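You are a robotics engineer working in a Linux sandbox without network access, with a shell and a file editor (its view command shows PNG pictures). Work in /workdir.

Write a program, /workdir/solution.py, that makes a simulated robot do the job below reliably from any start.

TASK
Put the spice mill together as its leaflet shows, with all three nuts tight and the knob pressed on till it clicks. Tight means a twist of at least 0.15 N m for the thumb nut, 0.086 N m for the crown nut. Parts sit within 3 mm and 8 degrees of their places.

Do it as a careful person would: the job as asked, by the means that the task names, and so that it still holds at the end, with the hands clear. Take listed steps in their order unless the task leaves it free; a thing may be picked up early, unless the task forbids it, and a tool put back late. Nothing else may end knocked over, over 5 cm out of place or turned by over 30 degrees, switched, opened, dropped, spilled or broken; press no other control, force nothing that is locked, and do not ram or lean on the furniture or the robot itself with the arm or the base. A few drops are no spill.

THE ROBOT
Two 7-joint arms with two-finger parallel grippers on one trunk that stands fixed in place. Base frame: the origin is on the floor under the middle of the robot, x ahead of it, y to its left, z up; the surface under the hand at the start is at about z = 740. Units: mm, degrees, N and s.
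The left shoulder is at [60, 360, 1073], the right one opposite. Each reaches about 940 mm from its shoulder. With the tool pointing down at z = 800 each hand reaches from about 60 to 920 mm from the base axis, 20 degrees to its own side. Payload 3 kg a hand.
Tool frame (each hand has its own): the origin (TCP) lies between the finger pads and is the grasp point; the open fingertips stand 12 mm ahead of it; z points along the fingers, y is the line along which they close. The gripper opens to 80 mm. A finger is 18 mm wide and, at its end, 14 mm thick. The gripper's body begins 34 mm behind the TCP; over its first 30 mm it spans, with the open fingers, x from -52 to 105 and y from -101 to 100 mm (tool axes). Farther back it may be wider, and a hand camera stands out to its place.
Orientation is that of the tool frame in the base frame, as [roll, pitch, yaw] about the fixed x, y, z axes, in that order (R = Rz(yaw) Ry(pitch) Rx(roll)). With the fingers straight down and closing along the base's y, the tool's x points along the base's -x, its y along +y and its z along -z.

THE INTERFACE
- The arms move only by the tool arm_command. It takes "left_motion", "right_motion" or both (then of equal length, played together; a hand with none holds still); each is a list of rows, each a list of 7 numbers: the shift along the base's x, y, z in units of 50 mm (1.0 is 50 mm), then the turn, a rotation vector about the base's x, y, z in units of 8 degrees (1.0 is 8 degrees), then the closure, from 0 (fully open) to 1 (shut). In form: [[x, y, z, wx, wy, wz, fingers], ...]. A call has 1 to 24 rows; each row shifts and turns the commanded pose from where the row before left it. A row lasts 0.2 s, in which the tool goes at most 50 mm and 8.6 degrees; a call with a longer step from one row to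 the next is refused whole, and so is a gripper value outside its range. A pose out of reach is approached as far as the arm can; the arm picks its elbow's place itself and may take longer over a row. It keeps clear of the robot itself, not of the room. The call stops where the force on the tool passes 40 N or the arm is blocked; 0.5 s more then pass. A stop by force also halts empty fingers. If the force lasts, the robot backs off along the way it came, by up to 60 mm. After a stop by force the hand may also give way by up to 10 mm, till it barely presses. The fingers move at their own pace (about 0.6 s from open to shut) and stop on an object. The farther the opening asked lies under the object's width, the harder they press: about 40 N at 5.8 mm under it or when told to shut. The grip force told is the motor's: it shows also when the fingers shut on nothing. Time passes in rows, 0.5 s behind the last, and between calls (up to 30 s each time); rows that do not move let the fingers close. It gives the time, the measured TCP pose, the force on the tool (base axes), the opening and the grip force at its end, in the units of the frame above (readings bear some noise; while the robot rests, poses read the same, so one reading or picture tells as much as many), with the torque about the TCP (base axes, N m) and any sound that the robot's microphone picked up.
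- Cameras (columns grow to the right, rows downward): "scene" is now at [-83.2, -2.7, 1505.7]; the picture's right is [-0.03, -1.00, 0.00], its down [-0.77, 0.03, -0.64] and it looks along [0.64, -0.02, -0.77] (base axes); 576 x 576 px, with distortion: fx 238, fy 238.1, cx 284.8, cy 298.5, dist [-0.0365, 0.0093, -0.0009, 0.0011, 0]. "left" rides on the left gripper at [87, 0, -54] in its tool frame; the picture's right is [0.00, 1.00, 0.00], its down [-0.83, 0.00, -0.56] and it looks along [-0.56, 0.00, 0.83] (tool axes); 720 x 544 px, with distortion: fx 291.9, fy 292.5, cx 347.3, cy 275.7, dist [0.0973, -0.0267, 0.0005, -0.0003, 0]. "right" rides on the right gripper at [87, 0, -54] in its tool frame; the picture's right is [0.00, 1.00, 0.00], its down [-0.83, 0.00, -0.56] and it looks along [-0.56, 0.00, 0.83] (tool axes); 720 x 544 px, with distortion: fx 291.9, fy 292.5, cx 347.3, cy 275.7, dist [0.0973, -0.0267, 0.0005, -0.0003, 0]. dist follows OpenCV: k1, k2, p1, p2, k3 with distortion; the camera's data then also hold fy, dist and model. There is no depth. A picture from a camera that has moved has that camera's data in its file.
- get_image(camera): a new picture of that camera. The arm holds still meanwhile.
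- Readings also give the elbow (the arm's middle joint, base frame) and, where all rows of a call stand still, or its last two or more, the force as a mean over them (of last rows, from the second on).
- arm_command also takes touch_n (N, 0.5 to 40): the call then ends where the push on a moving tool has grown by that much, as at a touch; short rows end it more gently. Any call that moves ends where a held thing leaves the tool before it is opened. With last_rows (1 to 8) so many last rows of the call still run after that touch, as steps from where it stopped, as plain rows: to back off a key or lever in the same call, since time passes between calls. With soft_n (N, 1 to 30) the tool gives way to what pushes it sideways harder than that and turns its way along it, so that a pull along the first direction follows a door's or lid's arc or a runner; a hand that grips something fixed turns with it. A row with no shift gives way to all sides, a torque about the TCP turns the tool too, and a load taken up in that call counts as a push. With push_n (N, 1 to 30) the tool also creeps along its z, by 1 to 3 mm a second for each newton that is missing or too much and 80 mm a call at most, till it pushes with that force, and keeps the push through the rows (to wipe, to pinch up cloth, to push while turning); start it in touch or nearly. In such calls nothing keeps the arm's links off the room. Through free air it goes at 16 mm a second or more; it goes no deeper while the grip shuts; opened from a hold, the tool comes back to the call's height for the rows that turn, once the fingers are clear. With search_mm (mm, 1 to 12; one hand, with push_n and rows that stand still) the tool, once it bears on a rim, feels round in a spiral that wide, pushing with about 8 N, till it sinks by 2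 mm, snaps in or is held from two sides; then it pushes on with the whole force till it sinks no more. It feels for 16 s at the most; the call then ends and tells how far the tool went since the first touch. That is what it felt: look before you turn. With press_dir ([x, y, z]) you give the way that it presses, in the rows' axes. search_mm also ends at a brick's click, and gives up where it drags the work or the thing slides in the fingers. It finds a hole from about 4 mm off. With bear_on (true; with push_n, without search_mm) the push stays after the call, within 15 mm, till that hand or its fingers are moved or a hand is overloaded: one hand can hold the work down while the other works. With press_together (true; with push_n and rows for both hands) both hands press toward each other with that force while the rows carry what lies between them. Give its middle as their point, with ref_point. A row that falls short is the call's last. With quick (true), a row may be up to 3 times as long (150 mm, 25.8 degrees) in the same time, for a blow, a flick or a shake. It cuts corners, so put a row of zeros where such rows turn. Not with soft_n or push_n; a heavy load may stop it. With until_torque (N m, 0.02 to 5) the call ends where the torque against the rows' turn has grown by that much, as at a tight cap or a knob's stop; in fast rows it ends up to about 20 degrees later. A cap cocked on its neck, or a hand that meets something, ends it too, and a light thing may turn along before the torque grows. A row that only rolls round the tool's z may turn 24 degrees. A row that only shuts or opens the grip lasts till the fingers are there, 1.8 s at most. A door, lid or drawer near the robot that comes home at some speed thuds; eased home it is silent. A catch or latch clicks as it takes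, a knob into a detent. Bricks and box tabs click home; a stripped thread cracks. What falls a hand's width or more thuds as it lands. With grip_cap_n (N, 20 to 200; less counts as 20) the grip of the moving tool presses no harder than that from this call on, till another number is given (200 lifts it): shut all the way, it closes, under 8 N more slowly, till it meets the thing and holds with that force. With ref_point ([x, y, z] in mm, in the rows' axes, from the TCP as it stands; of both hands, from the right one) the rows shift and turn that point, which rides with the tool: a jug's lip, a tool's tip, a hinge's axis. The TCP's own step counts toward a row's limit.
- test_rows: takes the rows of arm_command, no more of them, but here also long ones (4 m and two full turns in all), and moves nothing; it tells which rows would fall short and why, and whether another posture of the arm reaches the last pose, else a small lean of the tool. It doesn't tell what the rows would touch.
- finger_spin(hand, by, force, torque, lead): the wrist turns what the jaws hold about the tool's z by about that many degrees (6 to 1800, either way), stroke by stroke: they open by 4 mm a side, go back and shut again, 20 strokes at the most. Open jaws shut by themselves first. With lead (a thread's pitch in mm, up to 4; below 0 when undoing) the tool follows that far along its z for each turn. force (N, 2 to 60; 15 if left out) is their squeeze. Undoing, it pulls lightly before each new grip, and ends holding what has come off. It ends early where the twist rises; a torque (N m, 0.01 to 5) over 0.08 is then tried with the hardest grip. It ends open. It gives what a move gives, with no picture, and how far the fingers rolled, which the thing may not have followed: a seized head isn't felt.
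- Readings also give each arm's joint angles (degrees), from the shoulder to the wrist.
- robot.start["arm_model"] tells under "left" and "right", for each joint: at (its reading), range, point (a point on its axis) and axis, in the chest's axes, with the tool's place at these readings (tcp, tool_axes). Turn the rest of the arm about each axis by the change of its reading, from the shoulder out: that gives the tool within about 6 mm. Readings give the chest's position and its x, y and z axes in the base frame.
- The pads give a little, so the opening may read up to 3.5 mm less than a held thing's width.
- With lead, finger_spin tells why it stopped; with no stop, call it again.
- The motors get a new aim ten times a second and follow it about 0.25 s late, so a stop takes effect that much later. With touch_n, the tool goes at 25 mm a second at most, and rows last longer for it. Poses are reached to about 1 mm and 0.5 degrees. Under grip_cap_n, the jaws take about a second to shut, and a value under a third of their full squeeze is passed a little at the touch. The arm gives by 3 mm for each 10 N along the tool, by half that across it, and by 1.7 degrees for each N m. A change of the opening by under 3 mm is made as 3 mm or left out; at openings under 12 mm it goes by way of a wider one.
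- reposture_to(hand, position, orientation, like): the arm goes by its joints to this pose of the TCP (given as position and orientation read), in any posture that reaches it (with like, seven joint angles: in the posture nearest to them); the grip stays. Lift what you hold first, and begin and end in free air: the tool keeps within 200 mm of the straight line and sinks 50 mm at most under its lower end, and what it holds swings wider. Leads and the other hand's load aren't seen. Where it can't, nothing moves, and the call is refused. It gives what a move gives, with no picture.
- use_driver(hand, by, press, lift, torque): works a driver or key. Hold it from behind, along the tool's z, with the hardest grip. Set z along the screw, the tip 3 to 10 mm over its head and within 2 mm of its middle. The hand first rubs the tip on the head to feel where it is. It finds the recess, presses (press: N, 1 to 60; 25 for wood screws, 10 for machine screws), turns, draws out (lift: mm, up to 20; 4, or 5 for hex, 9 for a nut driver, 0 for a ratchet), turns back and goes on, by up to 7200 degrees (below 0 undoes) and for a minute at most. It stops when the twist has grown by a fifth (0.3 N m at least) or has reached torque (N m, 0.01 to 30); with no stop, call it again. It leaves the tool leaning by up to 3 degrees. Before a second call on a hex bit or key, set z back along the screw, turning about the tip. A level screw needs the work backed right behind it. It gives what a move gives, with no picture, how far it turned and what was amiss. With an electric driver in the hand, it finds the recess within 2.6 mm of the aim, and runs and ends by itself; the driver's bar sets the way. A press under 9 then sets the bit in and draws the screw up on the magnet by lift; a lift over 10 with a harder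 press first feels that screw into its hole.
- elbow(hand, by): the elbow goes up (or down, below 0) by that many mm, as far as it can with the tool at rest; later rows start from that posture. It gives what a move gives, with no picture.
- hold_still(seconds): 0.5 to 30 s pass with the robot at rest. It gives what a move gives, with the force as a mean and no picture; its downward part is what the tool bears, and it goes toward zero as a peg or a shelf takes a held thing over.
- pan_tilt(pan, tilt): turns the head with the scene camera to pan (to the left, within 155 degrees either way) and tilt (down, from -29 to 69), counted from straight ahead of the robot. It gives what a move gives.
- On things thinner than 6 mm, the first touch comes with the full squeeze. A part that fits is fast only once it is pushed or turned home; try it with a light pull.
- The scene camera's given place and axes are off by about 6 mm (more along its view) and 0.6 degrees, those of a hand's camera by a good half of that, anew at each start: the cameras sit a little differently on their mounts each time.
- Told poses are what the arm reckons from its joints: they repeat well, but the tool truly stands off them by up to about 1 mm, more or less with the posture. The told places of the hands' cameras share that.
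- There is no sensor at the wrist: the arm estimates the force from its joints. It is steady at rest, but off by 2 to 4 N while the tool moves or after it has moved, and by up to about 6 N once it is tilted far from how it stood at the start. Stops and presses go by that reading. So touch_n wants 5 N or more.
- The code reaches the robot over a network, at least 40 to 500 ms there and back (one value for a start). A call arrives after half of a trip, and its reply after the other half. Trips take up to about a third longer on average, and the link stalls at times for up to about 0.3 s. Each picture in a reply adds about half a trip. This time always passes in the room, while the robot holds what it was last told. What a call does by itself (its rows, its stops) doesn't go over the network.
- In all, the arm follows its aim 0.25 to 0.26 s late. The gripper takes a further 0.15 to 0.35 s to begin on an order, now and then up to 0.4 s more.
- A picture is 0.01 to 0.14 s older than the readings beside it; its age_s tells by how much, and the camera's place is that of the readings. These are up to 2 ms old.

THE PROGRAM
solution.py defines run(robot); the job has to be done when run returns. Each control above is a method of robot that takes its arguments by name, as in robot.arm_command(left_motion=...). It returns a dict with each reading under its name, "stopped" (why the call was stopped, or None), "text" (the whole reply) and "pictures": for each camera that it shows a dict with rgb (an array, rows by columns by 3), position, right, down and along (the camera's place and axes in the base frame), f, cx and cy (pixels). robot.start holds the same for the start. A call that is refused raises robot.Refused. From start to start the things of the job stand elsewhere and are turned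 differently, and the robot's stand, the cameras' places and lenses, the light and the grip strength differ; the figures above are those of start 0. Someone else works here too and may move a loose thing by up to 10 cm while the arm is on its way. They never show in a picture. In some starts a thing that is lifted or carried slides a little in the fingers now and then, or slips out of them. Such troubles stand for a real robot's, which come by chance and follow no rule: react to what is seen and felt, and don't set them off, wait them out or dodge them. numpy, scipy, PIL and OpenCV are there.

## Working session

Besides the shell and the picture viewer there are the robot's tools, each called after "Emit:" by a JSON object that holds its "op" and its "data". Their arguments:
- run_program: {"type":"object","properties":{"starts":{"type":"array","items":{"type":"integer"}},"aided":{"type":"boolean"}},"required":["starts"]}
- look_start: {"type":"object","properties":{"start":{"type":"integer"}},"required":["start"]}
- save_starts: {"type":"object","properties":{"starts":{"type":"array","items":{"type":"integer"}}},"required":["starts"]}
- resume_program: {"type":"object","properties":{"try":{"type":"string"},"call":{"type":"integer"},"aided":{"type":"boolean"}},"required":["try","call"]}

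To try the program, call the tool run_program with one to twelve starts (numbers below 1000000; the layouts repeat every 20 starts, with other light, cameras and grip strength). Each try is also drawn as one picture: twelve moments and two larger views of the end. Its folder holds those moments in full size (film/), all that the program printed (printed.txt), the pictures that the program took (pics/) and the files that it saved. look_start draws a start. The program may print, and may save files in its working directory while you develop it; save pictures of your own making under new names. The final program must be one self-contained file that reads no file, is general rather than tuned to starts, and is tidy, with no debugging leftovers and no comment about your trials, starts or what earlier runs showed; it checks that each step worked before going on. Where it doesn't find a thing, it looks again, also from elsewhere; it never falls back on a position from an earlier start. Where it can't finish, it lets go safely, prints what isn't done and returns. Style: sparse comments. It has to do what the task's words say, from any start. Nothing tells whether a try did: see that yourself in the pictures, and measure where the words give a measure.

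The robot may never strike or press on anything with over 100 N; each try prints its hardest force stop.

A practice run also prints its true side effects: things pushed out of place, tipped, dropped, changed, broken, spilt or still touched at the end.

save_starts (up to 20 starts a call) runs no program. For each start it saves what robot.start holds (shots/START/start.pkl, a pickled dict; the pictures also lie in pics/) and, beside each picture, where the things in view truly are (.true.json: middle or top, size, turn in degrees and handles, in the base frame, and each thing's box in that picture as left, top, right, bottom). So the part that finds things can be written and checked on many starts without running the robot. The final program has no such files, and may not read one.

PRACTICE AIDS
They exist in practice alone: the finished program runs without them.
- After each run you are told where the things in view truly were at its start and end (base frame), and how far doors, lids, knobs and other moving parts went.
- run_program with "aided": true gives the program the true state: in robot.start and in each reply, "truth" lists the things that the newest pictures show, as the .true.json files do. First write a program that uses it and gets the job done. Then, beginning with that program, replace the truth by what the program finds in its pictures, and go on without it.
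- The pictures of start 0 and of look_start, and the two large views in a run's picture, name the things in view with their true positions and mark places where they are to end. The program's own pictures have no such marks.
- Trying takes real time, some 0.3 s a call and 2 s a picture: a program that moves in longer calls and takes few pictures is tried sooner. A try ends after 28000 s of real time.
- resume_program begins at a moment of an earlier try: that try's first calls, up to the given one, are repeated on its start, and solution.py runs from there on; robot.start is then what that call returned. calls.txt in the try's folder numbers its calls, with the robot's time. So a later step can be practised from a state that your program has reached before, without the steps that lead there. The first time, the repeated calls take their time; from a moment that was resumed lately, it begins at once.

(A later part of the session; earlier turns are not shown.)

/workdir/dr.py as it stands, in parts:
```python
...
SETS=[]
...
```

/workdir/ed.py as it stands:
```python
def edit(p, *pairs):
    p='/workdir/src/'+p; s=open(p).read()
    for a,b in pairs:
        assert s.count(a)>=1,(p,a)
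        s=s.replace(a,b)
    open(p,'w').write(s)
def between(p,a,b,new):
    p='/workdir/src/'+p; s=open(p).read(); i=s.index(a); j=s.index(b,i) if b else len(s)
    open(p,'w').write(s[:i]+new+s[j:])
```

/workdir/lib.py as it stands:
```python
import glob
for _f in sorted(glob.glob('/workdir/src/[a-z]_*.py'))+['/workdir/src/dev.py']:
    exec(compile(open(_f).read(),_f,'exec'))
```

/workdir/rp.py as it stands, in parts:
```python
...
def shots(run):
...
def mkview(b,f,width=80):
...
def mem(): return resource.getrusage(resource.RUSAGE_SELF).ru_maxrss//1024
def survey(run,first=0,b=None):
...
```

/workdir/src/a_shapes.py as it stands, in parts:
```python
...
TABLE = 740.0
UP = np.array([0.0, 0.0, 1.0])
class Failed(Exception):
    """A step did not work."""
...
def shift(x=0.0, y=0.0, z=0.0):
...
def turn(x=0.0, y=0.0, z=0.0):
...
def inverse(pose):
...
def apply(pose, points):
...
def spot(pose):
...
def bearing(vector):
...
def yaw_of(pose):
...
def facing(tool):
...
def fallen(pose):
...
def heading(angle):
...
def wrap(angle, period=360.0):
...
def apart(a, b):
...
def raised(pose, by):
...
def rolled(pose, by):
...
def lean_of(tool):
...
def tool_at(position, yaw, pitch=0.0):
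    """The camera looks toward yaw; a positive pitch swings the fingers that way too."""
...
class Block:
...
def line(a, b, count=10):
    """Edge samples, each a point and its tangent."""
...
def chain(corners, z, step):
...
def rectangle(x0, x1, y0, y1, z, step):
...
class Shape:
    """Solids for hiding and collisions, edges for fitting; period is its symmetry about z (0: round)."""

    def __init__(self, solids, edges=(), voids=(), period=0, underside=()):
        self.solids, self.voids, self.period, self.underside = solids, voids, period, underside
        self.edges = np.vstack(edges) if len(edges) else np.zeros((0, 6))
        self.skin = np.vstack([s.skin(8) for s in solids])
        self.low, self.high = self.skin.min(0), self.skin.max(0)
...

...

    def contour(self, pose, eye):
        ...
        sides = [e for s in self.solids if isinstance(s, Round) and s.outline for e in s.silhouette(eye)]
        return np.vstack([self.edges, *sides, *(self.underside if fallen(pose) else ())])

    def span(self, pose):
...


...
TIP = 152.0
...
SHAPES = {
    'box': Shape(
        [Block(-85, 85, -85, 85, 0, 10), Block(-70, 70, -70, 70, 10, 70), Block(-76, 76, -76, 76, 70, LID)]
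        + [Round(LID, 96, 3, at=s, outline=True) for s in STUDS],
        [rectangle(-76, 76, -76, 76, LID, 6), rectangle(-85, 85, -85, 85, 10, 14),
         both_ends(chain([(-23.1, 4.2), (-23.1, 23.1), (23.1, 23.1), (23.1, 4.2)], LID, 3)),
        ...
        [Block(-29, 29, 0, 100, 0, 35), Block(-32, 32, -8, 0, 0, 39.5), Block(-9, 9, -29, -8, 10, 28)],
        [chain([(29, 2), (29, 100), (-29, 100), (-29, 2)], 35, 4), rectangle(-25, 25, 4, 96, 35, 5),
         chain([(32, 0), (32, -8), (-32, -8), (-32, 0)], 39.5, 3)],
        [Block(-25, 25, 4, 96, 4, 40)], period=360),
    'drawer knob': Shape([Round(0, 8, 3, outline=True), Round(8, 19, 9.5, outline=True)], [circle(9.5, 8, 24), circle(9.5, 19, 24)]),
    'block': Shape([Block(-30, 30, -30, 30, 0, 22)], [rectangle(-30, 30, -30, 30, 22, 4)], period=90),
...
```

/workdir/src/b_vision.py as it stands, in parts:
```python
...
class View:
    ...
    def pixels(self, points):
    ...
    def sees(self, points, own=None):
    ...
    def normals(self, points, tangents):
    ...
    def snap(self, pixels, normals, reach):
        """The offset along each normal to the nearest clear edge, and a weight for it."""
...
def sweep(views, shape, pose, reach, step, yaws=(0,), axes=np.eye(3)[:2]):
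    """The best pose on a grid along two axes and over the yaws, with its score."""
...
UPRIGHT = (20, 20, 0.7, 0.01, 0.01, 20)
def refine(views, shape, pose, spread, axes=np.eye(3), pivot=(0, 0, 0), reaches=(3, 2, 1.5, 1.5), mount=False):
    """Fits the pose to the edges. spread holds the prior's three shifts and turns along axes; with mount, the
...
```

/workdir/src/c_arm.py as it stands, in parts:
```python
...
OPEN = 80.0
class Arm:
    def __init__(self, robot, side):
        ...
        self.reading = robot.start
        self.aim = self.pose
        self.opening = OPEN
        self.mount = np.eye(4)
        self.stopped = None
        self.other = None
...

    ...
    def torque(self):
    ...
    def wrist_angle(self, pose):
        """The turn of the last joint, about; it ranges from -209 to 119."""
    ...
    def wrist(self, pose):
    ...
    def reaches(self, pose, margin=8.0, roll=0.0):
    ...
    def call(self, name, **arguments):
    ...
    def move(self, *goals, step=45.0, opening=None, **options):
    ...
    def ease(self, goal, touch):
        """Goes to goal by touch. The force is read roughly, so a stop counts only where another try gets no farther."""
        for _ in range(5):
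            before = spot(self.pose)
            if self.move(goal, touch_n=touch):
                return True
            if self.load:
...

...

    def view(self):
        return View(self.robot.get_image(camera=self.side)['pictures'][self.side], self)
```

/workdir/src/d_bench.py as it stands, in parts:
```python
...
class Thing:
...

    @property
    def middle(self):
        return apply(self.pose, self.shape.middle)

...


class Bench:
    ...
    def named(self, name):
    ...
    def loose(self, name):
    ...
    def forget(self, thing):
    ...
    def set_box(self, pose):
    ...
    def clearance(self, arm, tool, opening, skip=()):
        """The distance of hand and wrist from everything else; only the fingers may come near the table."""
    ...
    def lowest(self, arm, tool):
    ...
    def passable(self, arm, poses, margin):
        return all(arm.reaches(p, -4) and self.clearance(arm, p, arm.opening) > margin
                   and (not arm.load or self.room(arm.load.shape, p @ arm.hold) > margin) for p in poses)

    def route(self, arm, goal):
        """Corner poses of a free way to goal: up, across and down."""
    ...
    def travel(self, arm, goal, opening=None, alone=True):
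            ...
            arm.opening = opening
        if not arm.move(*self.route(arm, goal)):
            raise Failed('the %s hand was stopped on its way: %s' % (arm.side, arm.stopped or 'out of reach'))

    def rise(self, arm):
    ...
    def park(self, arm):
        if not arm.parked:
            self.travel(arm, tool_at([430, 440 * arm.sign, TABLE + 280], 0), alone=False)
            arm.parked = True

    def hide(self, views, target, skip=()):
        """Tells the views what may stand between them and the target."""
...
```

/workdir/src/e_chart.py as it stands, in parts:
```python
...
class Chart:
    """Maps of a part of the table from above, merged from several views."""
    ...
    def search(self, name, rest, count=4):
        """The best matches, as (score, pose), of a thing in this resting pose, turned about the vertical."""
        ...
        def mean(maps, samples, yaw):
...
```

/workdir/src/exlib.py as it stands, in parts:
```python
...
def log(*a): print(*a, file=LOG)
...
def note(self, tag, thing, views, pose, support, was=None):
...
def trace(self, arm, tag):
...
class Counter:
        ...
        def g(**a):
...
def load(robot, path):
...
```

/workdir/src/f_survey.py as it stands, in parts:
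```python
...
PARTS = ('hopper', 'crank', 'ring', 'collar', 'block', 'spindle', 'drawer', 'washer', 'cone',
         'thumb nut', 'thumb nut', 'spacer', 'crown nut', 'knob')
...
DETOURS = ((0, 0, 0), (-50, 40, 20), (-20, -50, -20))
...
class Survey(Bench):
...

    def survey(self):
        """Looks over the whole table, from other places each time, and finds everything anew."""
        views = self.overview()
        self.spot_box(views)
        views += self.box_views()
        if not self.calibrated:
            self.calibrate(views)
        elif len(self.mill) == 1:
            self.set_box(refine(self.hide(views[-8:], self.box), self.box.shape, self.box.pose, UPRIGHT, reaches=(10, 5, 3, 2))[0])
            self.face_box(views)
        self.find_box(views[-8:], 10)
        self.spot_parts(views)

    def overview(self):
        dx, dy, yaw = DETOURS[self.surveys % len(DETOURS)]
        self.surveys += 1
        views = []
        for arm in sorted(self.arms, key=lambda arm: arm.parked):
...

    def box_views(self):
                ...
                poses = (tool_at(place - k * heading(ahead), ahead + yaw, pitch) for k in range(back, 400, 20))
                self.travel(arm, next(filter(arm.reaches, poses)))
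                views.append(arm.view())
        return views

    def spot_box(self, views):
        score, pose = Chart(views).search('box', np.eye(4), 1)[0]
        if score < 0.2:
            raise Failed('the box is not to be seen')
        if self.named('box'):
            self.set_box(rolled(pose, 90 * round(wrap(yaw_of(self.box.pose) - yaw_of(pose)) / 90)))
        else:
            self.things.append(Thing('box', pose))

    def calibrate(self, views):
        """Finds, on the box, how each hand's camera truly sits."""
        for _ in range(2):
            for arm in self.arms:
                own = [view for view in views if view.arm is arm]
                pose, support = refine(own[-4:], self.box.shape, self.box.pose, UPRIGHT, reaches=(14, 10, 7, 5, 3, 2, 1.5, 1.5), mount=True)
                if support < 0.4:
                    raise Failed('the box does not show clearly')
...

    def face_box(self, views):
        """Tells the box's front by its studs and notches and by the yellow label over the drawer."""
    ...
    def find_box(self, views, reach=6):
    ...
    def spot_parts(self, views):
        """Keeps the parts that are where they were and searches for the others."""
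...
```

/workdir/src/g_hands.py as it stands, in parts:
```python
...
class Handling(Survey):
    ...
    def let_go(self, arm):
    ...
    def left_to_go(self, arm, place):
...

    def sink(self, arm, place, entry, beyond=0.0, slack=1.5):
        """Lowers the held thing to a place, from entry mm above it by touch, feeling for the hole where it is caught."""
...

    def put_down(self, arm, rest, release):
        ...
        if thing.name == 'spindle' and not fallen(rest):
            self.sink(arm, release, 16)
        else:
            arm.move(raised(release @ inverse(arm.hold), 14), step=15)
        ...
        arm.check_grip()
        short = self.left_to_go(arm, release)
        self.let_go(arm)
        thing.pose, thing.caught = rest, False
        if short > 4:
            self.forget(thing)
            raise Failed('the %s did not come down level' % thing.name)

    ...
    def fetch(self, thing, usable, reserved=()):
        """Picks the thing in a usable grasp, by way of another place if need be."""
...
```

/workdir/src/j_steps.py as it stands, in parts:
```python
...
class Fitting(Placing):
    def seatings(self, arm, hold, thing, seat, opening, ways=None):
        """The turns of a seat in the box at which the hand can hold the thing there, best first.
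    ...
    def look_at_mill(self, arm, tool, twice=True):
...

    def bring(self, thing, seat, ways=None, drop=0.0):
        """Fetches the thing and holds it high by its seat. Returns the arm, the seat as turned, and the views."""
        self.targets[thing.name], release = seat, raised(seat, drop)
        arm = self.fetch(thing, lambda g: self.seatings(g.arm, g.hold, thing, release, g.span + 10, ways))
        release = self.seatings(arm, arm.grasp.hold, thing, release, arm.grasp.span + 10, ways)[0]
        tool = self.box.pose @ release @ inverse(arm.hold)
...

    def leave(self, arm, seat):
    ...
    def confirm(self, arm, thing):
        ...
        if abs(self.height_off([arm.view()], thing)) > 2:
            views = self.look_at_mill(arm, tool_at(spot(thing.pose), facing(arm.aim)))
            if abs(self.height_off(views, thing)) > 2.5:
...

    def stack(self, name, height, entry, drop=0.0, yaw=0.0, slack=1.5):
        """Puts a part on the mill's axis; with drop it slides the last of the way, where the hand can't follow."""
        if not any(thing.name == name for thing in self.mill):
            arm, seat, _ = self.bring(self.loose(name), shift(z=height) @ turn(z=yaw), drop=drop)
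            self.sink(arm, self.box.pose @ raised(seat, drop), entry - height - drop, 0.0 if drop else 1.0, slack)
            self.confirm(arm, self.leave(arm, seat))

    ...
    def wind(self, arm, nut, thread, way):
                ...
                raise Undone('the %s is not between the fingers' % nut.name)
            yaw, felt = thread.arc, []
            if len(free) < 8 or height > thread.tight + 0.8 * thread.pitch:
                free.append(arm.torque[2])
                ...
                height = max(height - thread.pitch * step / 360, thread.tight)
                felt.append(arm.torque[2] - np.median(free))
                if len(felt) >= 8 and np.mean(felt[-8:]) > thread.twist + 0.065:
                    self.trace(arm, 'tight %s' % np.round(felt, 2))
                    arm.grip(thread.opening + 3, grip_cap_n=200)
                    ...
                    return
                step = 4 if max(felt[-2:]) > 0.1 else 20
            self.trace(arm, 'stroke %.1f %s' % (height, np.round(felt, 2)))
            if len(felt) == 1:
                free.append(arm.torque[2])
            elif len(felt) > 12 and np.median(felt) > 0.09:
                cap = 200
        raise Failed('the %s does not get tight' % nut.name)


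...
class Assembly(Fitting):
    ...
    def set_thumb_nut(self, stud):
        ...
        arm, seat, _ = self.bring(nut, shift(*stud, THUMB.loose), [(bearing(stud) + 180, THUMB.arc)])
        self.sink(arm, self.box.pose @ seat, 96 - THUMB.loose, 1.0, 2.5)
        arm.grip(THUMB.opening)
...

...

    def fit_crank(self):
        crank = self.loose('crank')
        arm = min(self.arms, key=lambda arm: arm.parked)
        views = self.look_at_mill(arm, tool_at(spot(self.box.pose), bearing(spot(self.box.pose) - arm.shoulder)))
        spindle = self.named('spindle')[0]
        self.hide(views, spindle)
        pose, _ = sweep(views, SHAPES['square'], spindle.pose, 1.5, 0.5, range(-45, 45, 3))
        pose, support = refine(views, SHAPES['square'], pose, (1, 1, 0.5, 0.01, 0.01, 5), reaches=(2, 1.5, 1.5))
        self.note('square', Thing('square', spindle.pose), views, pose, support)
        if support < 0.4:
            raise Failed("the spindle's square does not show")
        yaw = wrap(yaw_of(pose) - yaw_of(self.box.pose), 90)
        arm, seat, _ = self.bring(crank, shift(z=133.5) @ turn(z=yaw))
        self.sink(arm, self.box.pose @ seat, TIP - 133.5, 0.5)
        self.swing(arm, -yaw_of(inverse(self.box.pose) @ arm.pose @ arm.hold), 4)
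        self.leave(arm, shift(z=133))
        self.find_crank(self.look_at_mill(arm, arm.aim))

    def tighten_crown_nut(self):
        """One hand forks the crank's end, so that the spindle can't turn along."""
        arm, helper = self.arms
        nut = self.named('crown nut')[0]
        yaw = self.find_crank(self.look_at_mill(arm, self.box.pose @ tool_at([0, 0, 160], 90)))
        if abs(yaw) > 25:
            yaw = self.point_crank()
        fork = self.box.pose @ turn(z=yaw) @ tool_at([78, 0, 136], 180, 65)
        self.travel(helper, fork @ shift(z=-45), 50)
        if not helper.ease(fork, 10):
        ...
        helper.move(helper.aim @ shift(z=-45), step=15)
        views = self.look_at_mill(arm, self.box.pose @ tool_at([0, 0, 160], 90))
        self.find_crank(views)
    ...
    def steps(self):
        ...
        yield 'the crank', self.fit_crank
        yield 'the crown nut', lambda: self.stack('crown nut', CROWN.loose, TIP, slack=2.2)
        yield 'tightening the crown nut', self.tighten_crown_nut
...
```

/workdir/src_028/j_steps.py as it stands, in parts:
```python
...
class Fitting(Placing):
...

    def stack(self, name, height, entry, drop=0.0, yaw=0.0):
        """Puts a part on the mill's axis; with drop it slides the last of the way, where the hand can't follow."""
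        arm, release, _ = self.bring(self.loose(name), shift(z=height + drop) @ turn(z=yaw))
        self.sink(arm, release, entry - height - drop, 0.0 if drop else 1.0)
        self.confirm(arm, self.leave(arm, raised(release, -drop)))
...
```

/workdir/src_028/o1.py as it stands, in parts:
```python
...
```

View /workdir/pics/t.png

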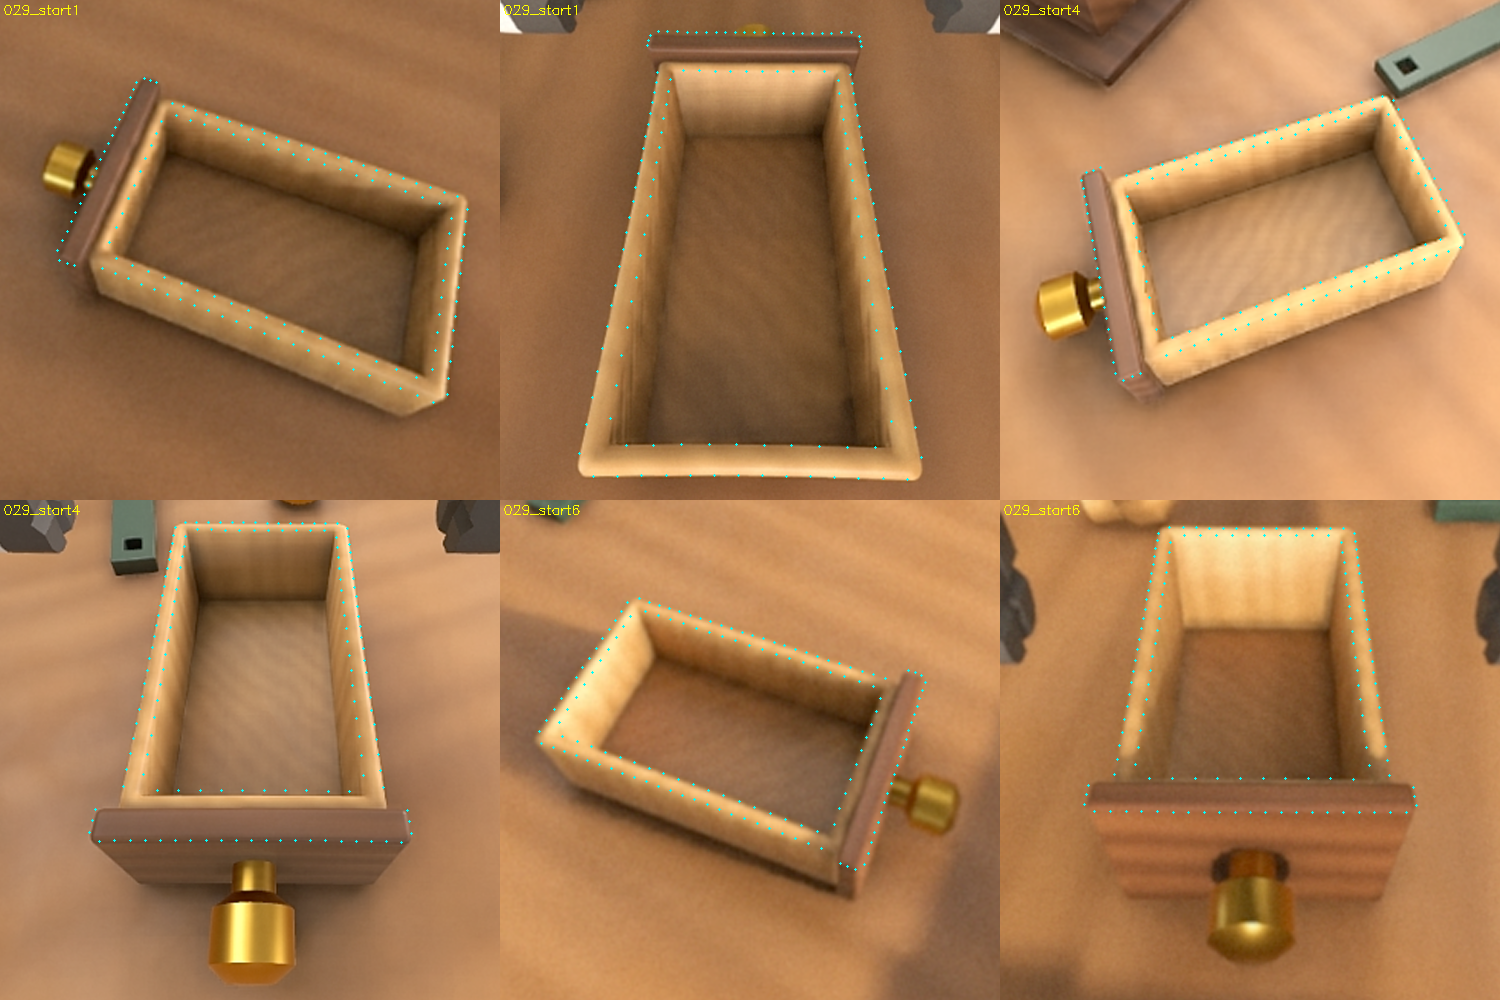

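```bash
cd /workdir && cat > dr2.py <<'E'
from dr import *
S=SHAPES['drawer']
def fam(z0=3.0):
    return {
 'outer side R': line((29,2,35),(29,100,35),24),'outer side L': line((-29,100,35),(-29,2,35),24),'outer back': line((29,100,35),(-29,100,35),14),
 'inner R': line((25,96,35),(25,4,35),24),'inner L': line((-25,4,35),(-25,96,35),24),'inner back': line((-25,96,35),(25,96,35),14),'inner front': line((25,4,35),(-25,4,35),14),
 'plate front': line((-32,-8,39.5),(32,-8,39.5),14),'plate back': line((32,0,39.5),(-32,0,39.5),14),'plate side': np.vstack([line((32,-8,39.5),(32,0,39.5),4),line((-32,0,39.5),(-32,-8,39.5),4)]),
 'floor R': line((25,96,4),(25,4,4),24),'floor L': line((-25,4,4),(-25,96,4),24),'floor back': line((-25,96,4),(25,96,4),14),'floor front': line((25,4,4),(-25,4,4),14),
 'foot R': line((29,2,0),(29,100,0),24),'foot L': line((-29,100,0),(-29,2,0),24),'foot back': line((29,100,0),(-29,100,0),14),'foot plate': line((-32,-8,0),(32,-8,0),14),
 'body front': line((-29,0,35),(29,0,35),14)}
res=collections.defaultdict(list)
for run,vs,pose in SETS:
    for v in vs:
        v.hiders=[]
        eye=apply(inverse(pose),spot(v.pose))
        for n,e in fam().items():
            e=e[v.sees(apply(pose,e[:,:3]),(S,pose))]
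            if not len(e): continue
            out=np.cross(e[:,3:],UP); sil=((eye-e[:,:3])*out).sum(1)<0
            px,nr=v.normals(apply(pose,e[:,:3]),e[:,3:]@pose[:3,:3].T); f,c=v.snap(px,nr,3)
            k=((v.pixels(apply(pose,e[:,:3]+out))-px)*nr).sum(1)
            for i in range(len(e)): res[n,bool(sil[i])].append((f[i]/k[i] if abs(k[i])>.3 else np.nan,c[i],abs(f[i])))
for k in sorted(res):
    a=np.array(res[k]); g=a[:,1]>.5
    print(k,len(a),'clear %.2f'%a[:,1].mean(),'hit %.2f'%(a[:,1]*(a[:,2]<.9)).mean(),'offset out mm',np.nanpercentile(a[g,0],[25,50,75]) if g.any() else '')
E
python3 dr2.py
```

```text
('body front', False) 126 clear 1.00 hit 0.12 offset out mm [-1.04 -0.56  0.83]
('body front', True) 140 clear 1.00 hit 0.51 offset out mm [-0.02  0.37  1.27]
('floor L', False) 427 clear 0.93 hit 0.63 offset out mm [-0.29  0.1   0.53]
('floor R', False) 451 clear 0.92 hit 0.46 offset out mm [-0.47 -0.04  0.69]
('floor back', False) 306 clear 0.94 hit 0.56 offset out mm [-0.3   0.24  0.9 ]
('floor back', True) 14 clear 1.00 hit 0.00 offset out mm [0.37 0.4  0.41]
('floor front', False) 130 clear 0.95 hit 0.45 offset out mm [-1.14 -0.27  0.45]
('foot L', False) 192 clear 0.95 hit 0.83 offset out mm [-0.33 -0.17  0.15]
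('foot R', False) 168 clear 0.99 hit 0.60 offset out mm [-0.72 -0.46 -0.27]
('foot back', False) 42 clear 0.49 hit 0.06 offset out mm [-0.75 -0.7  -0.36]
('foot plate', False) 165 clear 0.80 hit 0.36 offset out mm [-0.93 -0.65 -0.3 ]
('foot plate', True) 2 clear 0.42 hit 0.42 offset out mm [-0.15 -0.15 -0.15]
('inner L', False) 480 clear 0.81 hit 0.29 offset out mm [-0.53 -0.09  0.78]
('inner L', True) 192 clear 0.99 hit 0.91 offset out mm [-0.24 -0.06  0.08]
('inner R', False) 504 clear 0.75 hit 0.36 offset out mm [-0.43 -0.04  0.57]
('inner R', True) 168 clear 1.00 hit 0.85 offset out mm [0.07 0.28 0.38]
('inner back', False) 336 clear 0.55 hit 0.26 offset out mm [-0.87  0.07  0.66]
('inner back', True) 56 clear 0.66 hit 0.53 offset out mm [-0.11  0.02  0.06]
('inner front', False) 140 clear 0.79 hit 0.30 offset out mm [-0.6   0.32  1.13]
('inner front', True) 252 clear 0.94 hit 0.78 offset out mm [-0.44 -0.23 -0.01]
('outer back', False) 42 clear 0.68 hit 0.51 offset out mm [-0.03 -0.    0.02]
('outer back', True) 350 clear 0.98 hit 0.69 offset out mm [-0.75 -0.37  0.02]
('outer side L', False) 192 clear 0.64 hit 0.26 offset out mm [-0.62  0.08  0.62]
('outer side L', True) 480 clear 0.99 hit 0.82 offset out mm [-0.11  0.    0.2 ]
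('outer side R', False) 168 clear 0.76 hit 0.34 offset out mm [-0.82  0.1   0.72]
('outer side R', True) 504 clear 0.98 hit 0.86 offset out mm [-0.25 -0.01  0.14]
('plate back', False) 140 clear 1.00 hit 0.58 offset out mm [-0.4   0.15  0.64]
('plate back', True) 252 clear 0.97 hit 0.38 offset out mm [-0.68  0.25  0.66]
('plate front', False) 238 clear 0.95 hit 0.73 offset out mm [-0.25 -0.09  0.13]
('plate front', True) 154 clear 0.97 hit 0.66 offset out mm [-0.63 -0.23  0.01]
('plate side', False) 56 clear 0.79 hit 0.51 offset out mm [-0.78 -0.25 -0.02]
('plate side', True) 168 clear 0.88 hit 0.50 offset out mm [-0.63 -0.3  -0.06]
```

```bash
cd /workdir && cp -r src src_029 && python3 - <<'E'
from ed import *
edit('a_shapes.py',
('''    """Solids for hiding and collisions, edges for fitting; period is its symmetry about z (0: round)."""

    def __init__(self, solids, edges=(), voids=(), period=0, underside=()):
        self.solids, self.voids, self.period, self.underside = solids, voids, period, underside
''','''    """Solids for hiding and collisions, edges for fitting; period is its symmetry about z (0: round).
    Crests are rounded edges, with the solid on their left: they show only in outline."""

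    def __init__(self, solids, edges=(), voids=(), period=0, underside=(), crests=()):
        self.solids, self.voids, self.period, self.underside, self.crests = solids, voids, period, underside, crests
'''),
('''        return np.vstack([self.edges, *sides, *(self.underside if fallen(pose) else ())])
''','''        crests = [e[np.cross(eye - e[:, :3], e[:, 3:])[:, 2] < 0] for e in self.crests]
        return np.vstack([self.edges, *sides, *crests, *(self.underside if fallen(pose) else ())])
'''),
('''        [chain([(29, 2), (29, 100), (-29, 100), (-29, 2)], 35, 4), rectangle(-25, 25, 4, 96, 35, 5),
         chain([(32, 0), (32, -8), (-32, -8), (-32, 0)], 39.5, 3)],
        [Block(-25, 25, 4, 96, 4, 40)], period=360),
''','''        [chain([(32, 0), (32, -8), (-32, -8), (-32, 0)], 39.5, 3)] + [line((x, 2, 0), (x, 100, 0), 14) for x in (-28.7, 28.7)],
        [Block(-25, 25, 4, 96, 4, 40)], period=360,
        crests=[chain([(29, 2), (29, 99.7), (-29, 99.7), (-29, 2)], 35, 4), rectangle(25, -25, 4, 96, 35, 5)]),
'''))
E
cat > dr3.py <<'E'
from rp import *
import re
for s in (1,2,3,4,5,6,7,8,9,10):
    run=f'029_start{s}'; t=time.time(); b=survey(run)
    old=[l for l in open(f'runs/{run}/log.txt') if 'spotted drawer' in l][:1]
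    print(s,len(b.things),[n for n in set(PARTS) if len(b.named(n))<PARTS.count(n)],[(fmt(p),round(q,2)) for n,p,q in b.log if n=='drawer'], '\n    old',old[0][:200] if old else '', round(time.time()-t))
E
python3 dr3.py
```

```text
1 15 [] [('[721.73 -257.09 1.05 yaw 179.19 tilt 0.00]', 0.89)] 
    old #7 c35 spotted drawer [721.43 -257.32 1.25 yaw 179.27 tilt 0.00] d=[-0.91  1.18  1.25] r=[-0.    0.   -0.19] s=0.69 ERR [-1.  -0.8  1. ] true yaw 179.0 tilt 0
 39
2 15 [] [('[469.17 -115.86 -0.17 yaw 164.14 tilt 0.00]', 0.84)] 
    old #1 c35 spotted drawer [469.25 -115.76 -0.06 yaw 164.27 tilt 0.00] d=[ 1.76  0.03 -0.06] r=[-0.    0.   -0.23] s=0.76 ERR [-0.4 -0.9 -0.3] true yaw 164.0 tilt 0
 30
3 15 [] [('[541.71 -116.53 -0.52 yaw -84.81 tilt 0.00]', 0.6), ('[787.06 -102.52 -0.04 yaw -106.14 tilt 0.00]', 0.27), ('[614.37 -370.32 0.02 yaw -100.11 tilt 0.00]', 0.1), ('[761.08 -90.96 0.30 yaw -175.39 tilt 0.00]', 0.17), ('[592.62 -361.36 -0.01 yaw -179.95 tilt 0.00]', 0.15)] 
    old #7 c35 spotted drawer [541.40 -116.61 -0.45 yaw -84.91 tilt 0.00] d=[-1.34  1.51 -0.45] r=[ 0.    0.   -1.57] s=0.52 ERR [-1.2  0.5 -0.7] true yaw -85.0 tilt 0
 43
4 15 [] [('[505.97 -211.13 0.79 yaw -114.10 tilt 0.00]', 0.81)] 
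    old #1 c35 spotted drawer [505.90 -211.67 0.53 yaw -114.09 tilt 0.00] d=[0.52 2.32 0.53] r=[ 0.    0.   -0.85] s=0.82 ERR [ 0.3 -1.2  0.3] true yaw -114.0 tilt 0
 30
5 15 [] [('[481.44 -121.66 1.47 yaw -82.70 tilt 0.00]', 0.89)] 
    old #1 c35 spotted drawer [481.31 -121.99 1.10 yaw -82.66 tilt 0.00] d=[-1.43 -1.88  1.1 ] r=[ 0.   -0.    0.68] s=0.49 ERR [ 0.5 -0.5  0.9] true yaw -83.0 tilt 0
 35
6 15 [] [('[637.65 -168.11 -1.98 yaw 79.67 tilt 0.00]', 0.71), ('[515.01 -143.81 0.41 yaw -99.87 tilt 0.00]', 0.34)] 
    old #7 c35 spotted drawer [638.53 -168.59 0.11 yaw 79.69 tilt 0.00] d=[ 1.74 -1.52  0.11] r=[0.   0.   1.18] s=0.41 ERR [ 0.6 -1.2 -0.1] true yaw 80.0 tilt 0
 43
7 15 [] [('[489.69 -152.81 0.27 yaw 30.62 tilt 0.00]', 0.81)] 
    old #1 c35 spotted drawer [489.37 -152.82 0.27 yaw 30.93 tilt 0.00] d=[-0.33 -0.05  0.27] r=[-0.    0.    1.02] s=0.58 ERR [-0.9 -0.4  0. ] true yaw 31.0 tilt 0
 35
8 15 [] [('[383.16 -90.37 -0.56 yaw -92.93 tilt 0.00]', 0.86)] 
    old #1 c35 spotted drawer [382.45 -90.49 0.02 yaw -92.83 tilt 0.00] d=[-0.06  1.    0.02] r=[ 0.   -0.   -2.01] s=0.68 ERR [-0.1 -1.2 -0.2] true yaw -93.0 tilt 0
 31
9 15 [] [('[773.91 -302.13 0.38 yaw -73.47 tilt 0.00]', 0.85)] 
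    old #1 c35 spotted drawer [774.33 -302.66 0.01 yaw -73.42 tilt 0.00] d=[-3.88  0.24  0.01] r=[ 0.   0.  -1.3] s=0.71 ERR [ 1.4 -1.5 -0.2] true yaw -73.0 tilt 0
 37
10 15 [] [('[548.97 -189.46 1.05 yaw -148.60 tilt 0.00]', 0.81)] 
    old #7 c35 spotted drawer [549.34 -190.51 0.70 yaw -148.60 tilt 0.00] d=[0.73 1.76 0.7 ] r=[ 0.   0.  -1.7] s=0.63 ERR [ 0.8 -1.8  0.5] true yaw -149.0 tilt 0
 34
```

```bash
cd /workdir && python3 - <<'E'
from ed import *
edit('c_arm.py',
('''        """Goes to goal by touch. The force is read roughly, so a stop counts only where another try gets no farther."""
        for _ in range(5):
            before = spot(self.pose)
            if self.move(goal, touch_n=touch):
''','''        """Goes to goal by touch. The force is read roughly, so a stop counts only where another try gets no farther."""
        for trial in range(7):
            before = spot(self.pose)
            if self.move(goal, touch_n=touch + lean_of(goal) / 10 + 1.5 * trial):
'''),
('''    def view(self):
''','''    def square_elbow(self):
        """Brings the elbow back over the line from shoulder to wrist, which it leaves bit by bit."""
        across = heading(bearing(self.wrist(self.pose) - self.shoulder) + 90)
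        if abs((self.reading[self.side + '_elbow'] - self.shoulder) @ across) > 45:
            self.call('elbow', hand=self.side, by=200)
            if self.stopped:
                self.aim = self.pose

    def reposture(self, goal):
        like = [-self.sign * bearing(spot(goal) - self.shoulder), 0, 0, 130, 0, 55, self.wrist_angle(goal)]
        angles = Rotation.from_matrix(goal[:3, :3]).as_euler('xyz', degrees=True)
        self.call('reposture_to', hand=self.side, position=spot(goal).tolist(), orientation=angles.tolist(), like=like)
        self.aim = self.pose

    def view(self):
'''),
('''        self.aim = self.pose
        self.opening = OPEN
''','''        self.aim = self.pose
        self.rest = tool_at([430, 440 * self.sign, TABLE + 280], 0)
        self.opening = OPEN
'''))
edit('d_bench.py',
('''        return all(arm.reaches(p, -4) and self.clearance(arm, p, arm.opening) > margin
''','''        return all((arm.reaches(p, -4) or apart(p, arm.aim) < 45) and self.clearance(arm, p, arm.opening) > margin
'''),
('''        if not arm.move(*self.route(arm, goal)):
            raise Failed('the %s hand was stopped on its way: %s' % (arm.side, arm.stopped or 'out of reach'))
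''','''        arm.square_elbow()
        if arm.move(*self.route(arm, goal)):
            return
        if not arm.stopped:
            self.trace(arm, 'REPOSTURE %s' % arm.reading[arm.side + '_joint angles'])
            arm.move(raised(arm.aim, max(arm.rest[2, 3] - arm.aim[2, 3], 0)))
            if self.lowest(arm, arm.aim) > self.CRUISE:
                arm.reposture(arm.rest)
        if arm.stopped or not arm.move(*self.route(arm, goal)):
            raise Failed('the %s hand was stopped on its way (%s)' % (arm.side, arm.stopped or 'out of reach'))
'''),
('''            self.travel(arm, tool_at([430, 440 * arm.sign, TABLE + 280], 0), alone=False)
''','''            self.travel(arm, arm.rest, alone=False)
'''))
between('f_survey.py','    def survey(self):','    def overview(self):','''    def survey(self):
        """Looks over the whole table and finds everything anew; from other places again while a part is missing."""
        for _ in DETOURS:
            views = self.overview()
            self.spot_box(views)
            views += self.box_views()
            if not self.calibrated:
                self.calibrate(views)
            elif len(self.mill) == 1:
                self.set_box(refine(self.hide(views[-8:], self.box), self.box.shape, self.box.pose, UPRIGHT, reaches=(10, 5, 3, 2))[0])
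                self.face_box(views)
            self.find_box(views[-8:], 10)
            self.spot_parts(views)
            if all(len(self.named(name)) >= PARTS.count(name) for name in PARTS):
                return

''')
between('f_survey.py','    def spot_box(self, views):','    def calibrate(self','''    def spot_box(self, views):
        def fit(pose):
            self.set_box(pose)
            return refine(self.hide(views, self.box), self.box.shape, pose, UPRIGHT, reaches=(4, 3, 2, 2))

        scores, poses = zip(*Chart(views).search('box', np.eye(4), 3))
        if self.calibrated:
            known = self.box.pose
            poses = [known] + [rolled(pose, 90 * round(wrap(yaw_of(known) - yaw_of(pose)) / 90)) for pose in poses]
            self.set_box(max(map(fit, poses), key=lambda match: match[1])[0])
        elif scores[0] > 0.2:
            self.things = [Thing('box', poses[0])]
        else:
            raise Failed('the box is not to be seen')

''')
edit('f_survey.py',
('''                self.travel(arm, next(filter(arm.reaches, poses)))
                views.append(arm.view())
''','''                for pose in itertools.islice(filter(arm.reaches, poses), 1):
                    self.travel(arm, pose)
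                    views.append(arm.view())
'''))
edit('g_hands.py',
('''    def sink(self, arm, place, entry, beyond=0.0, slack=1.5):''','''    def sink(self, arm, place, entry, beyond=1.0, slack=2.4):'''),
('''            self.sink(arm, release, 16)
''','''            self.sink(arm, release, 16, 0.0)
'''),
('''        short = self.left_to_go(arm, release)
        self.let_go(arm)
''','''        short = self.left_to_go(arm, release)
        if short > 4 and rest is not arm.origin:
            raise Failed('the %s met something on its way down' % thing.name)
        self.let_go(arm)
'''))
edit('j_steps.py',
('''    def bring(self, thing, seat, ways=None, drop=0.0):
        """Fetches the thing and holds it high by its seat. Returns the arm, the seat as turned, and the views."""
        self.targets[thing.name], release = seat, raised(seat, drop)
        arm = self.fetch(thing, lambda g: self.seatings(g.arm, g.hold, thing, release, g.span + 10, ways))
''','''    def bring(self, thing, seat, ways=None, drop=0.0, later=()):
        """Fetches the thing and holds it high by its seat, in a grasp that serves for the later seats too.
        Returns the arm, the seat as turned, and the views."""
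        self.targets[thing.name], release = seat, raised(seat, drop)
        arm = self.fetch(thing, lambda g: all(self.seatings(g.arm, g.hold, thing, s, g.span + 10, ways) for s in (release, *later)))
'''),
('''    def stack(self, name, height, entry, drop=0.0, yaw=0.0, slack=1.5):''','''    def stack(self, name, height, entry, drop=0.0, yaw=0.0):'''),
('''        if not any(thing.name == name for thing in self.mill):
''','''        if not self.fitted(name):
'''),
('''entry - height - drop, 0.0 if drop else 1.0, slack)''','''entry - height - drop, 0.0 if drop else 1.0)'''),
('''CROWN.loose, TIP, slack=2.2)''','''CROWN.loose, TIP)'''),
('''96 - THUMB.loose, 1.0, 2.5)''','''96 - THUMB.loose)'''),
('''            yaw, felt = thread.arc, []
''','''            yaw, felt, widths = thread.arc, [], [arm.width]
'''),
('''                felt.append(arm.torque[2] - np.median(free))
''','''                felt.append(arm.torque[2] - np.median(free))
                widths.append(arm.width)
'''),
('''thread.twist + 0.065:''','''thread.twist + 0.06:'''),
('''                step = 4 if max(felt[-2:]) > 0.1 else 20
''','''                step = 1.5 if np.mean(felt[-2:]) > thread.twist else 4 if cap > 20 or max(felt[-2:]) > 0.1 else 20
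'''),
('''            self.trace(arm, 'stroke %.1f %s' % (height, np.round(felt, 2)))
''','''            self.trace(arm, 'stroke %.1f cap %d %s %s' % (height, cap, np.round(felt, 2), np.round(widths, 1)))
'''),
('''            elif len(felt) > 12 and np.median(felt) > 0.09:
                cap = 200
''','''            elif max(widths - np.minimum.accumulate(widths)) > 0.7 or len(felt) > 12 and np.median(felt) > 0.09:
                cap = 200
'''))
between('j_steps.py','    def fit_crank(self):','    def tighten_crown_nut','''    def fit_crank(self):
        arm = min(self.arms, key=lambda arm: arm.parked)
        if not self.fitted('crank'):
            yaw, ahead = self.find_square(self.look_down(arm)), shift(z=133.5)
            arm, seat, _ = self.bring(self.loose('crank'), ahead @ turn(z=yaw), later=[ahead])
            self.sink(arm, self.box.pose @ seat, TIP - 133.5, 0.5)
            self.swing(arm, -yaw_of(inverse(self.box.pose) @ arm.pose @ arm.hold), 4)
            self.leave(arm, shift(z=133))
        views = self.look_down(arm)
        try:
            self.find_crank(views)
        except Failed:
            self.forget(self.fitted('crank'))
            raise

    def find_square(self, views):
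        """Measures how the spindle's square is turned in the box."""
        spindle = self.fitted('spindle')
        self.hide(views, spindle)
        pose, _ = sweep(views, SHAPES['square'], spindle.pose, 1.5, 0.5, range(-45, 45, 3))
        pose, support = refine(views, SHAPES['square'], pose, (1, 1, 0.5, 0.01, 0.01, 5), reaches=(2, 1.5, 1.5))
        self.note('square', Thing('square', spindle.pose), views, pose, support)
        if support < 0.4:
            raise Failed("the spindle's square does not show")
        return wrap(yaw_of(pose) - yaw_of(self.box.pose), 90)

''')
edit('j_steps.py',
('''    def bring(self''','''    def look_down(self, arm):
        return self.look_at_mill(arm, tool_at(spot(self.box.pose), bearing(spot(self.box.pose) - arm.shoulder)))

    def bring(self'''),
('''self.find_crank(self.look_at_mill(arm, self.box.pose @ tool_at([0, 0, 160], 90)))''','''self.find_crank(self.look_down(arm))'''),
('''views = self.look_at_mill(arm, self.box.pose @ tool_at([0, 0, 160], 90))''','''views = self.look_down(arm)'''),
('''views = self.look_at_mill(arm, tool_at(spot(thing.pose), facing(arm.aim)))''','''views = self.look_down(arm)'''))
edit('d_bench.py',
('''    @property
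    def box(self):''','''    def fitted(self, name):
        return next((t for t in self.named(name) if t.seat is not None), None)

    @property
    def box(self):'''))
E
grep -n "named('crank')\|named('crown nut')\|named('drawer')\|named('spindle')" src/[a-z]_*.py; grep -E "stroke|tight " runs/029_start1/log.txt | cut -c1-220 | tail -22
```

```text
src/j_steps.py:80:        crank = self.named('crank')[0]
src/j_steps.py:201:        drawer = self.named('drawer')[0]
src/j_steps.py:282:        nut = self.named('crown nut')[0]
src/j_steps.py:303:        knob, crank = self.loose('knob'), self.named('crank')[0]
src/j_steps.py:321:        crank, knobs = self.named('crank')[0], [t for t in self.mill if t.name == 'knob']
  c720 stroke 144.7 [0.19] | t=1165.8 left p=[656.3  32.2 159. ] F=[ 3.  -1.  -0.1] w=20.9  
  c722 stroke 144.5 [0.05] | t=1171.5 left p=[656.5  32.3 158.6] F=[ 2.3 -0.8 -0.5] w=20.9  
  c724 stroke 144.3 [-0.01] | t=1176.8 left p=[656.3  32.6 158.7] F=[ 2.5 -1.  -0.2] w=20.9  
  c726 stroke 144.1 [0.08] | t=1182.1 left p=[656.6  32.5 158.2] F=[ 2.4 -2.4 -0.9] w=20.9  
  c728 stroke 143.9 [0.01] | t=1187.6 left p=[656.3  32.1 158.4] F=[ 3.4 -0.4 -1.5] w=20.9  
  c730 stroke 143.7 [0.1] | t=1193.5 left p=[656.5  31.8 157.7] F=[ 0.9 -1.7 -1. ] w=20.9  
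  c732 stroke 143.5 [0.01] | t=1199.0 left p=[656.5  32.2 157.7] F=[ 4.1 -1.  -0.4] w=20.9  
  c734 stroke 143.3 [0.05] | t=1204.3 left p=[656.5  32.  157.2] F=[ 3.9 -2.2 -0.8] w=20.9  
  c736 stroke 143.1 [0.07] | t=1209.6 left p=[656.2  32.1 157.5] F=[ 2.3  0.3 -0.5] w=20.9  
  c738 stroke 142.9 [-0.09] | t=1214.9 left p=[656.4  31.7 156.7] F=[ 1.4 -2.3 -1.5] w=20.9  
  c740 stroke 142.7 [-0.01] | t=1220.4 left p=[656.4  31.9 156.8] F=[ 3.5 -0.3 -1. ] w=20.9  
  c742 stroke 142.5 [-0.05] | t=1225.4 left p=[656.5  32.  156.9] F=[ 3.2 -0.3 -1.4] w=20.9  
  c744 stroke 142.3 [-0.09] | t=1230.8 left p=[656.4  32.3 156.6] F=[ 3.6 -2.5 -0.1] w=20.9  
  c746 stroke 142.1 [0.02] | t=1236.2 left p=[656.5  32.2 156.3] F=[ 4.1 -1.  -0.3] w=20.9  
  c748 stroke 141.9 [0.01] | t=1241.5 left p=[656.4  32.  155.6] F=[ 2.2 -2.2 -1.2] w=20.9  
  c754 stroke 141.7 [-0.   -0.06  0.01  0.01 -0.13] | t=1249.5 left p=[656.4  32.4 155.5] F=[ 3.1 -1.1 -1.3] w=20.9  
  c762 stroke 141.5 [-0.02 -0.04  0.11  0.02  0.08  0.05  0.01] | t=1259.1 left p=[656.3  32.2 155.3] F=[ 3.2 -1.8 -1.2] w=20.9  
  c768 stroke 141.3 [-0.02 -0.16 -0.04  0.06 -0.03] | t=1267.2 left p=[656.5  32.5 155.7] F=[ 3.1 -1.4 -1.5] w=20.9  
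  c774 stroke 141.3 [-0.01 -0.06 -0.    0.06 -0.04] | t=1275.4 left p=[656.3  32.2 155.5] F=[ 2.  -0.5 -2.3] w=20.9  
  c780 stroke 141.3 [ 0.05  0.05 -0.04  0.01  0.12] | t=1283.5 left p=[656.6  32.6 154.9] F=[ 3.1 -1.5 -1.4] w=20.9  
  c792 stroke 141.3 [0.26 0.2  0.12 0.12 0.04 0.04 0.15 0.16 0.1  0.06 0.03] | t=1298.8 left p=[655.5  31.8 155.2] F=[-0.8 -2.2 -1. ] w=21.1  
  c801 tight [0.23 0.22 0.17 0.2  0.24 0.24 0.24 0.24] | t=1309.8 left p=[656.1  32.7 155.1] F=[ 2.6 -2.4 -1. ] w=20.9  
```

```bash
cd /workdir && python3 - <<'E'
from ed import *
edit('j_steps.py',("self.named('crank')[0]","self.fitted('crank')"),("self.named('drawer')[0]","self.fitted('drawer')"),("self.named('crown nut')[0]","self.fitted('crown nut')"))
E
echo "PATIENCE, LAST = 9, None" > src/o1.py; ./build.sh src/exlib.py src/o1.py; python3 rp.py 029_start3 0 | head -3; python3 - <<'E'
from rp import *
# known-box survey on an assembled mill
b=survey('029_start10')
d=pickle.load(open('runs/029_start10/step12.pkl','rb'))
b.things=[]
for n,p,s in d['things']: t=Thing(n,p); t.seat=s; b.things.append(t)
b.targets=d['targets']
for a,(m,*_) in zip(b.arms,d['arms']): a.mount=m
print(fmt(b.box.pose))
sh=shots('029_start10'); print([c for c,f in sh][-40:])
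vs=[mkview(b,f) for c,f in sh[-8:]]
b.spot_box(vs); print(fmt(b.box.pose), mem())
E
```

```text
base 84
294 MB 42.02101922035217
hopper [682.62 305.89 0.36 yaw 1.03 tilt 0.00] 0.87
[627.99 88.29 -0.89 yaw -82.93 tilt 0.01]
[623, 625, 627, 629, 631, 642, 645, 656, 658, 660, 662, 664, 667, 669, 671, 673, 675, 677, 679, 681, 684, 686, 688, 690, 692, 694, 696, 698, 701, 703, 705, 707, 709, 711, 713, 715, 718, 720, 722, 724]
[627.90 88.17 -0.24 yaw -83.09 tilt 0.00] 296
```

```bash
cd /workdir && free -m | head -2
```

```text
               total        used        free      shared  buff/cache   available
Mem:            3984         367        3436          13         413        3617
```

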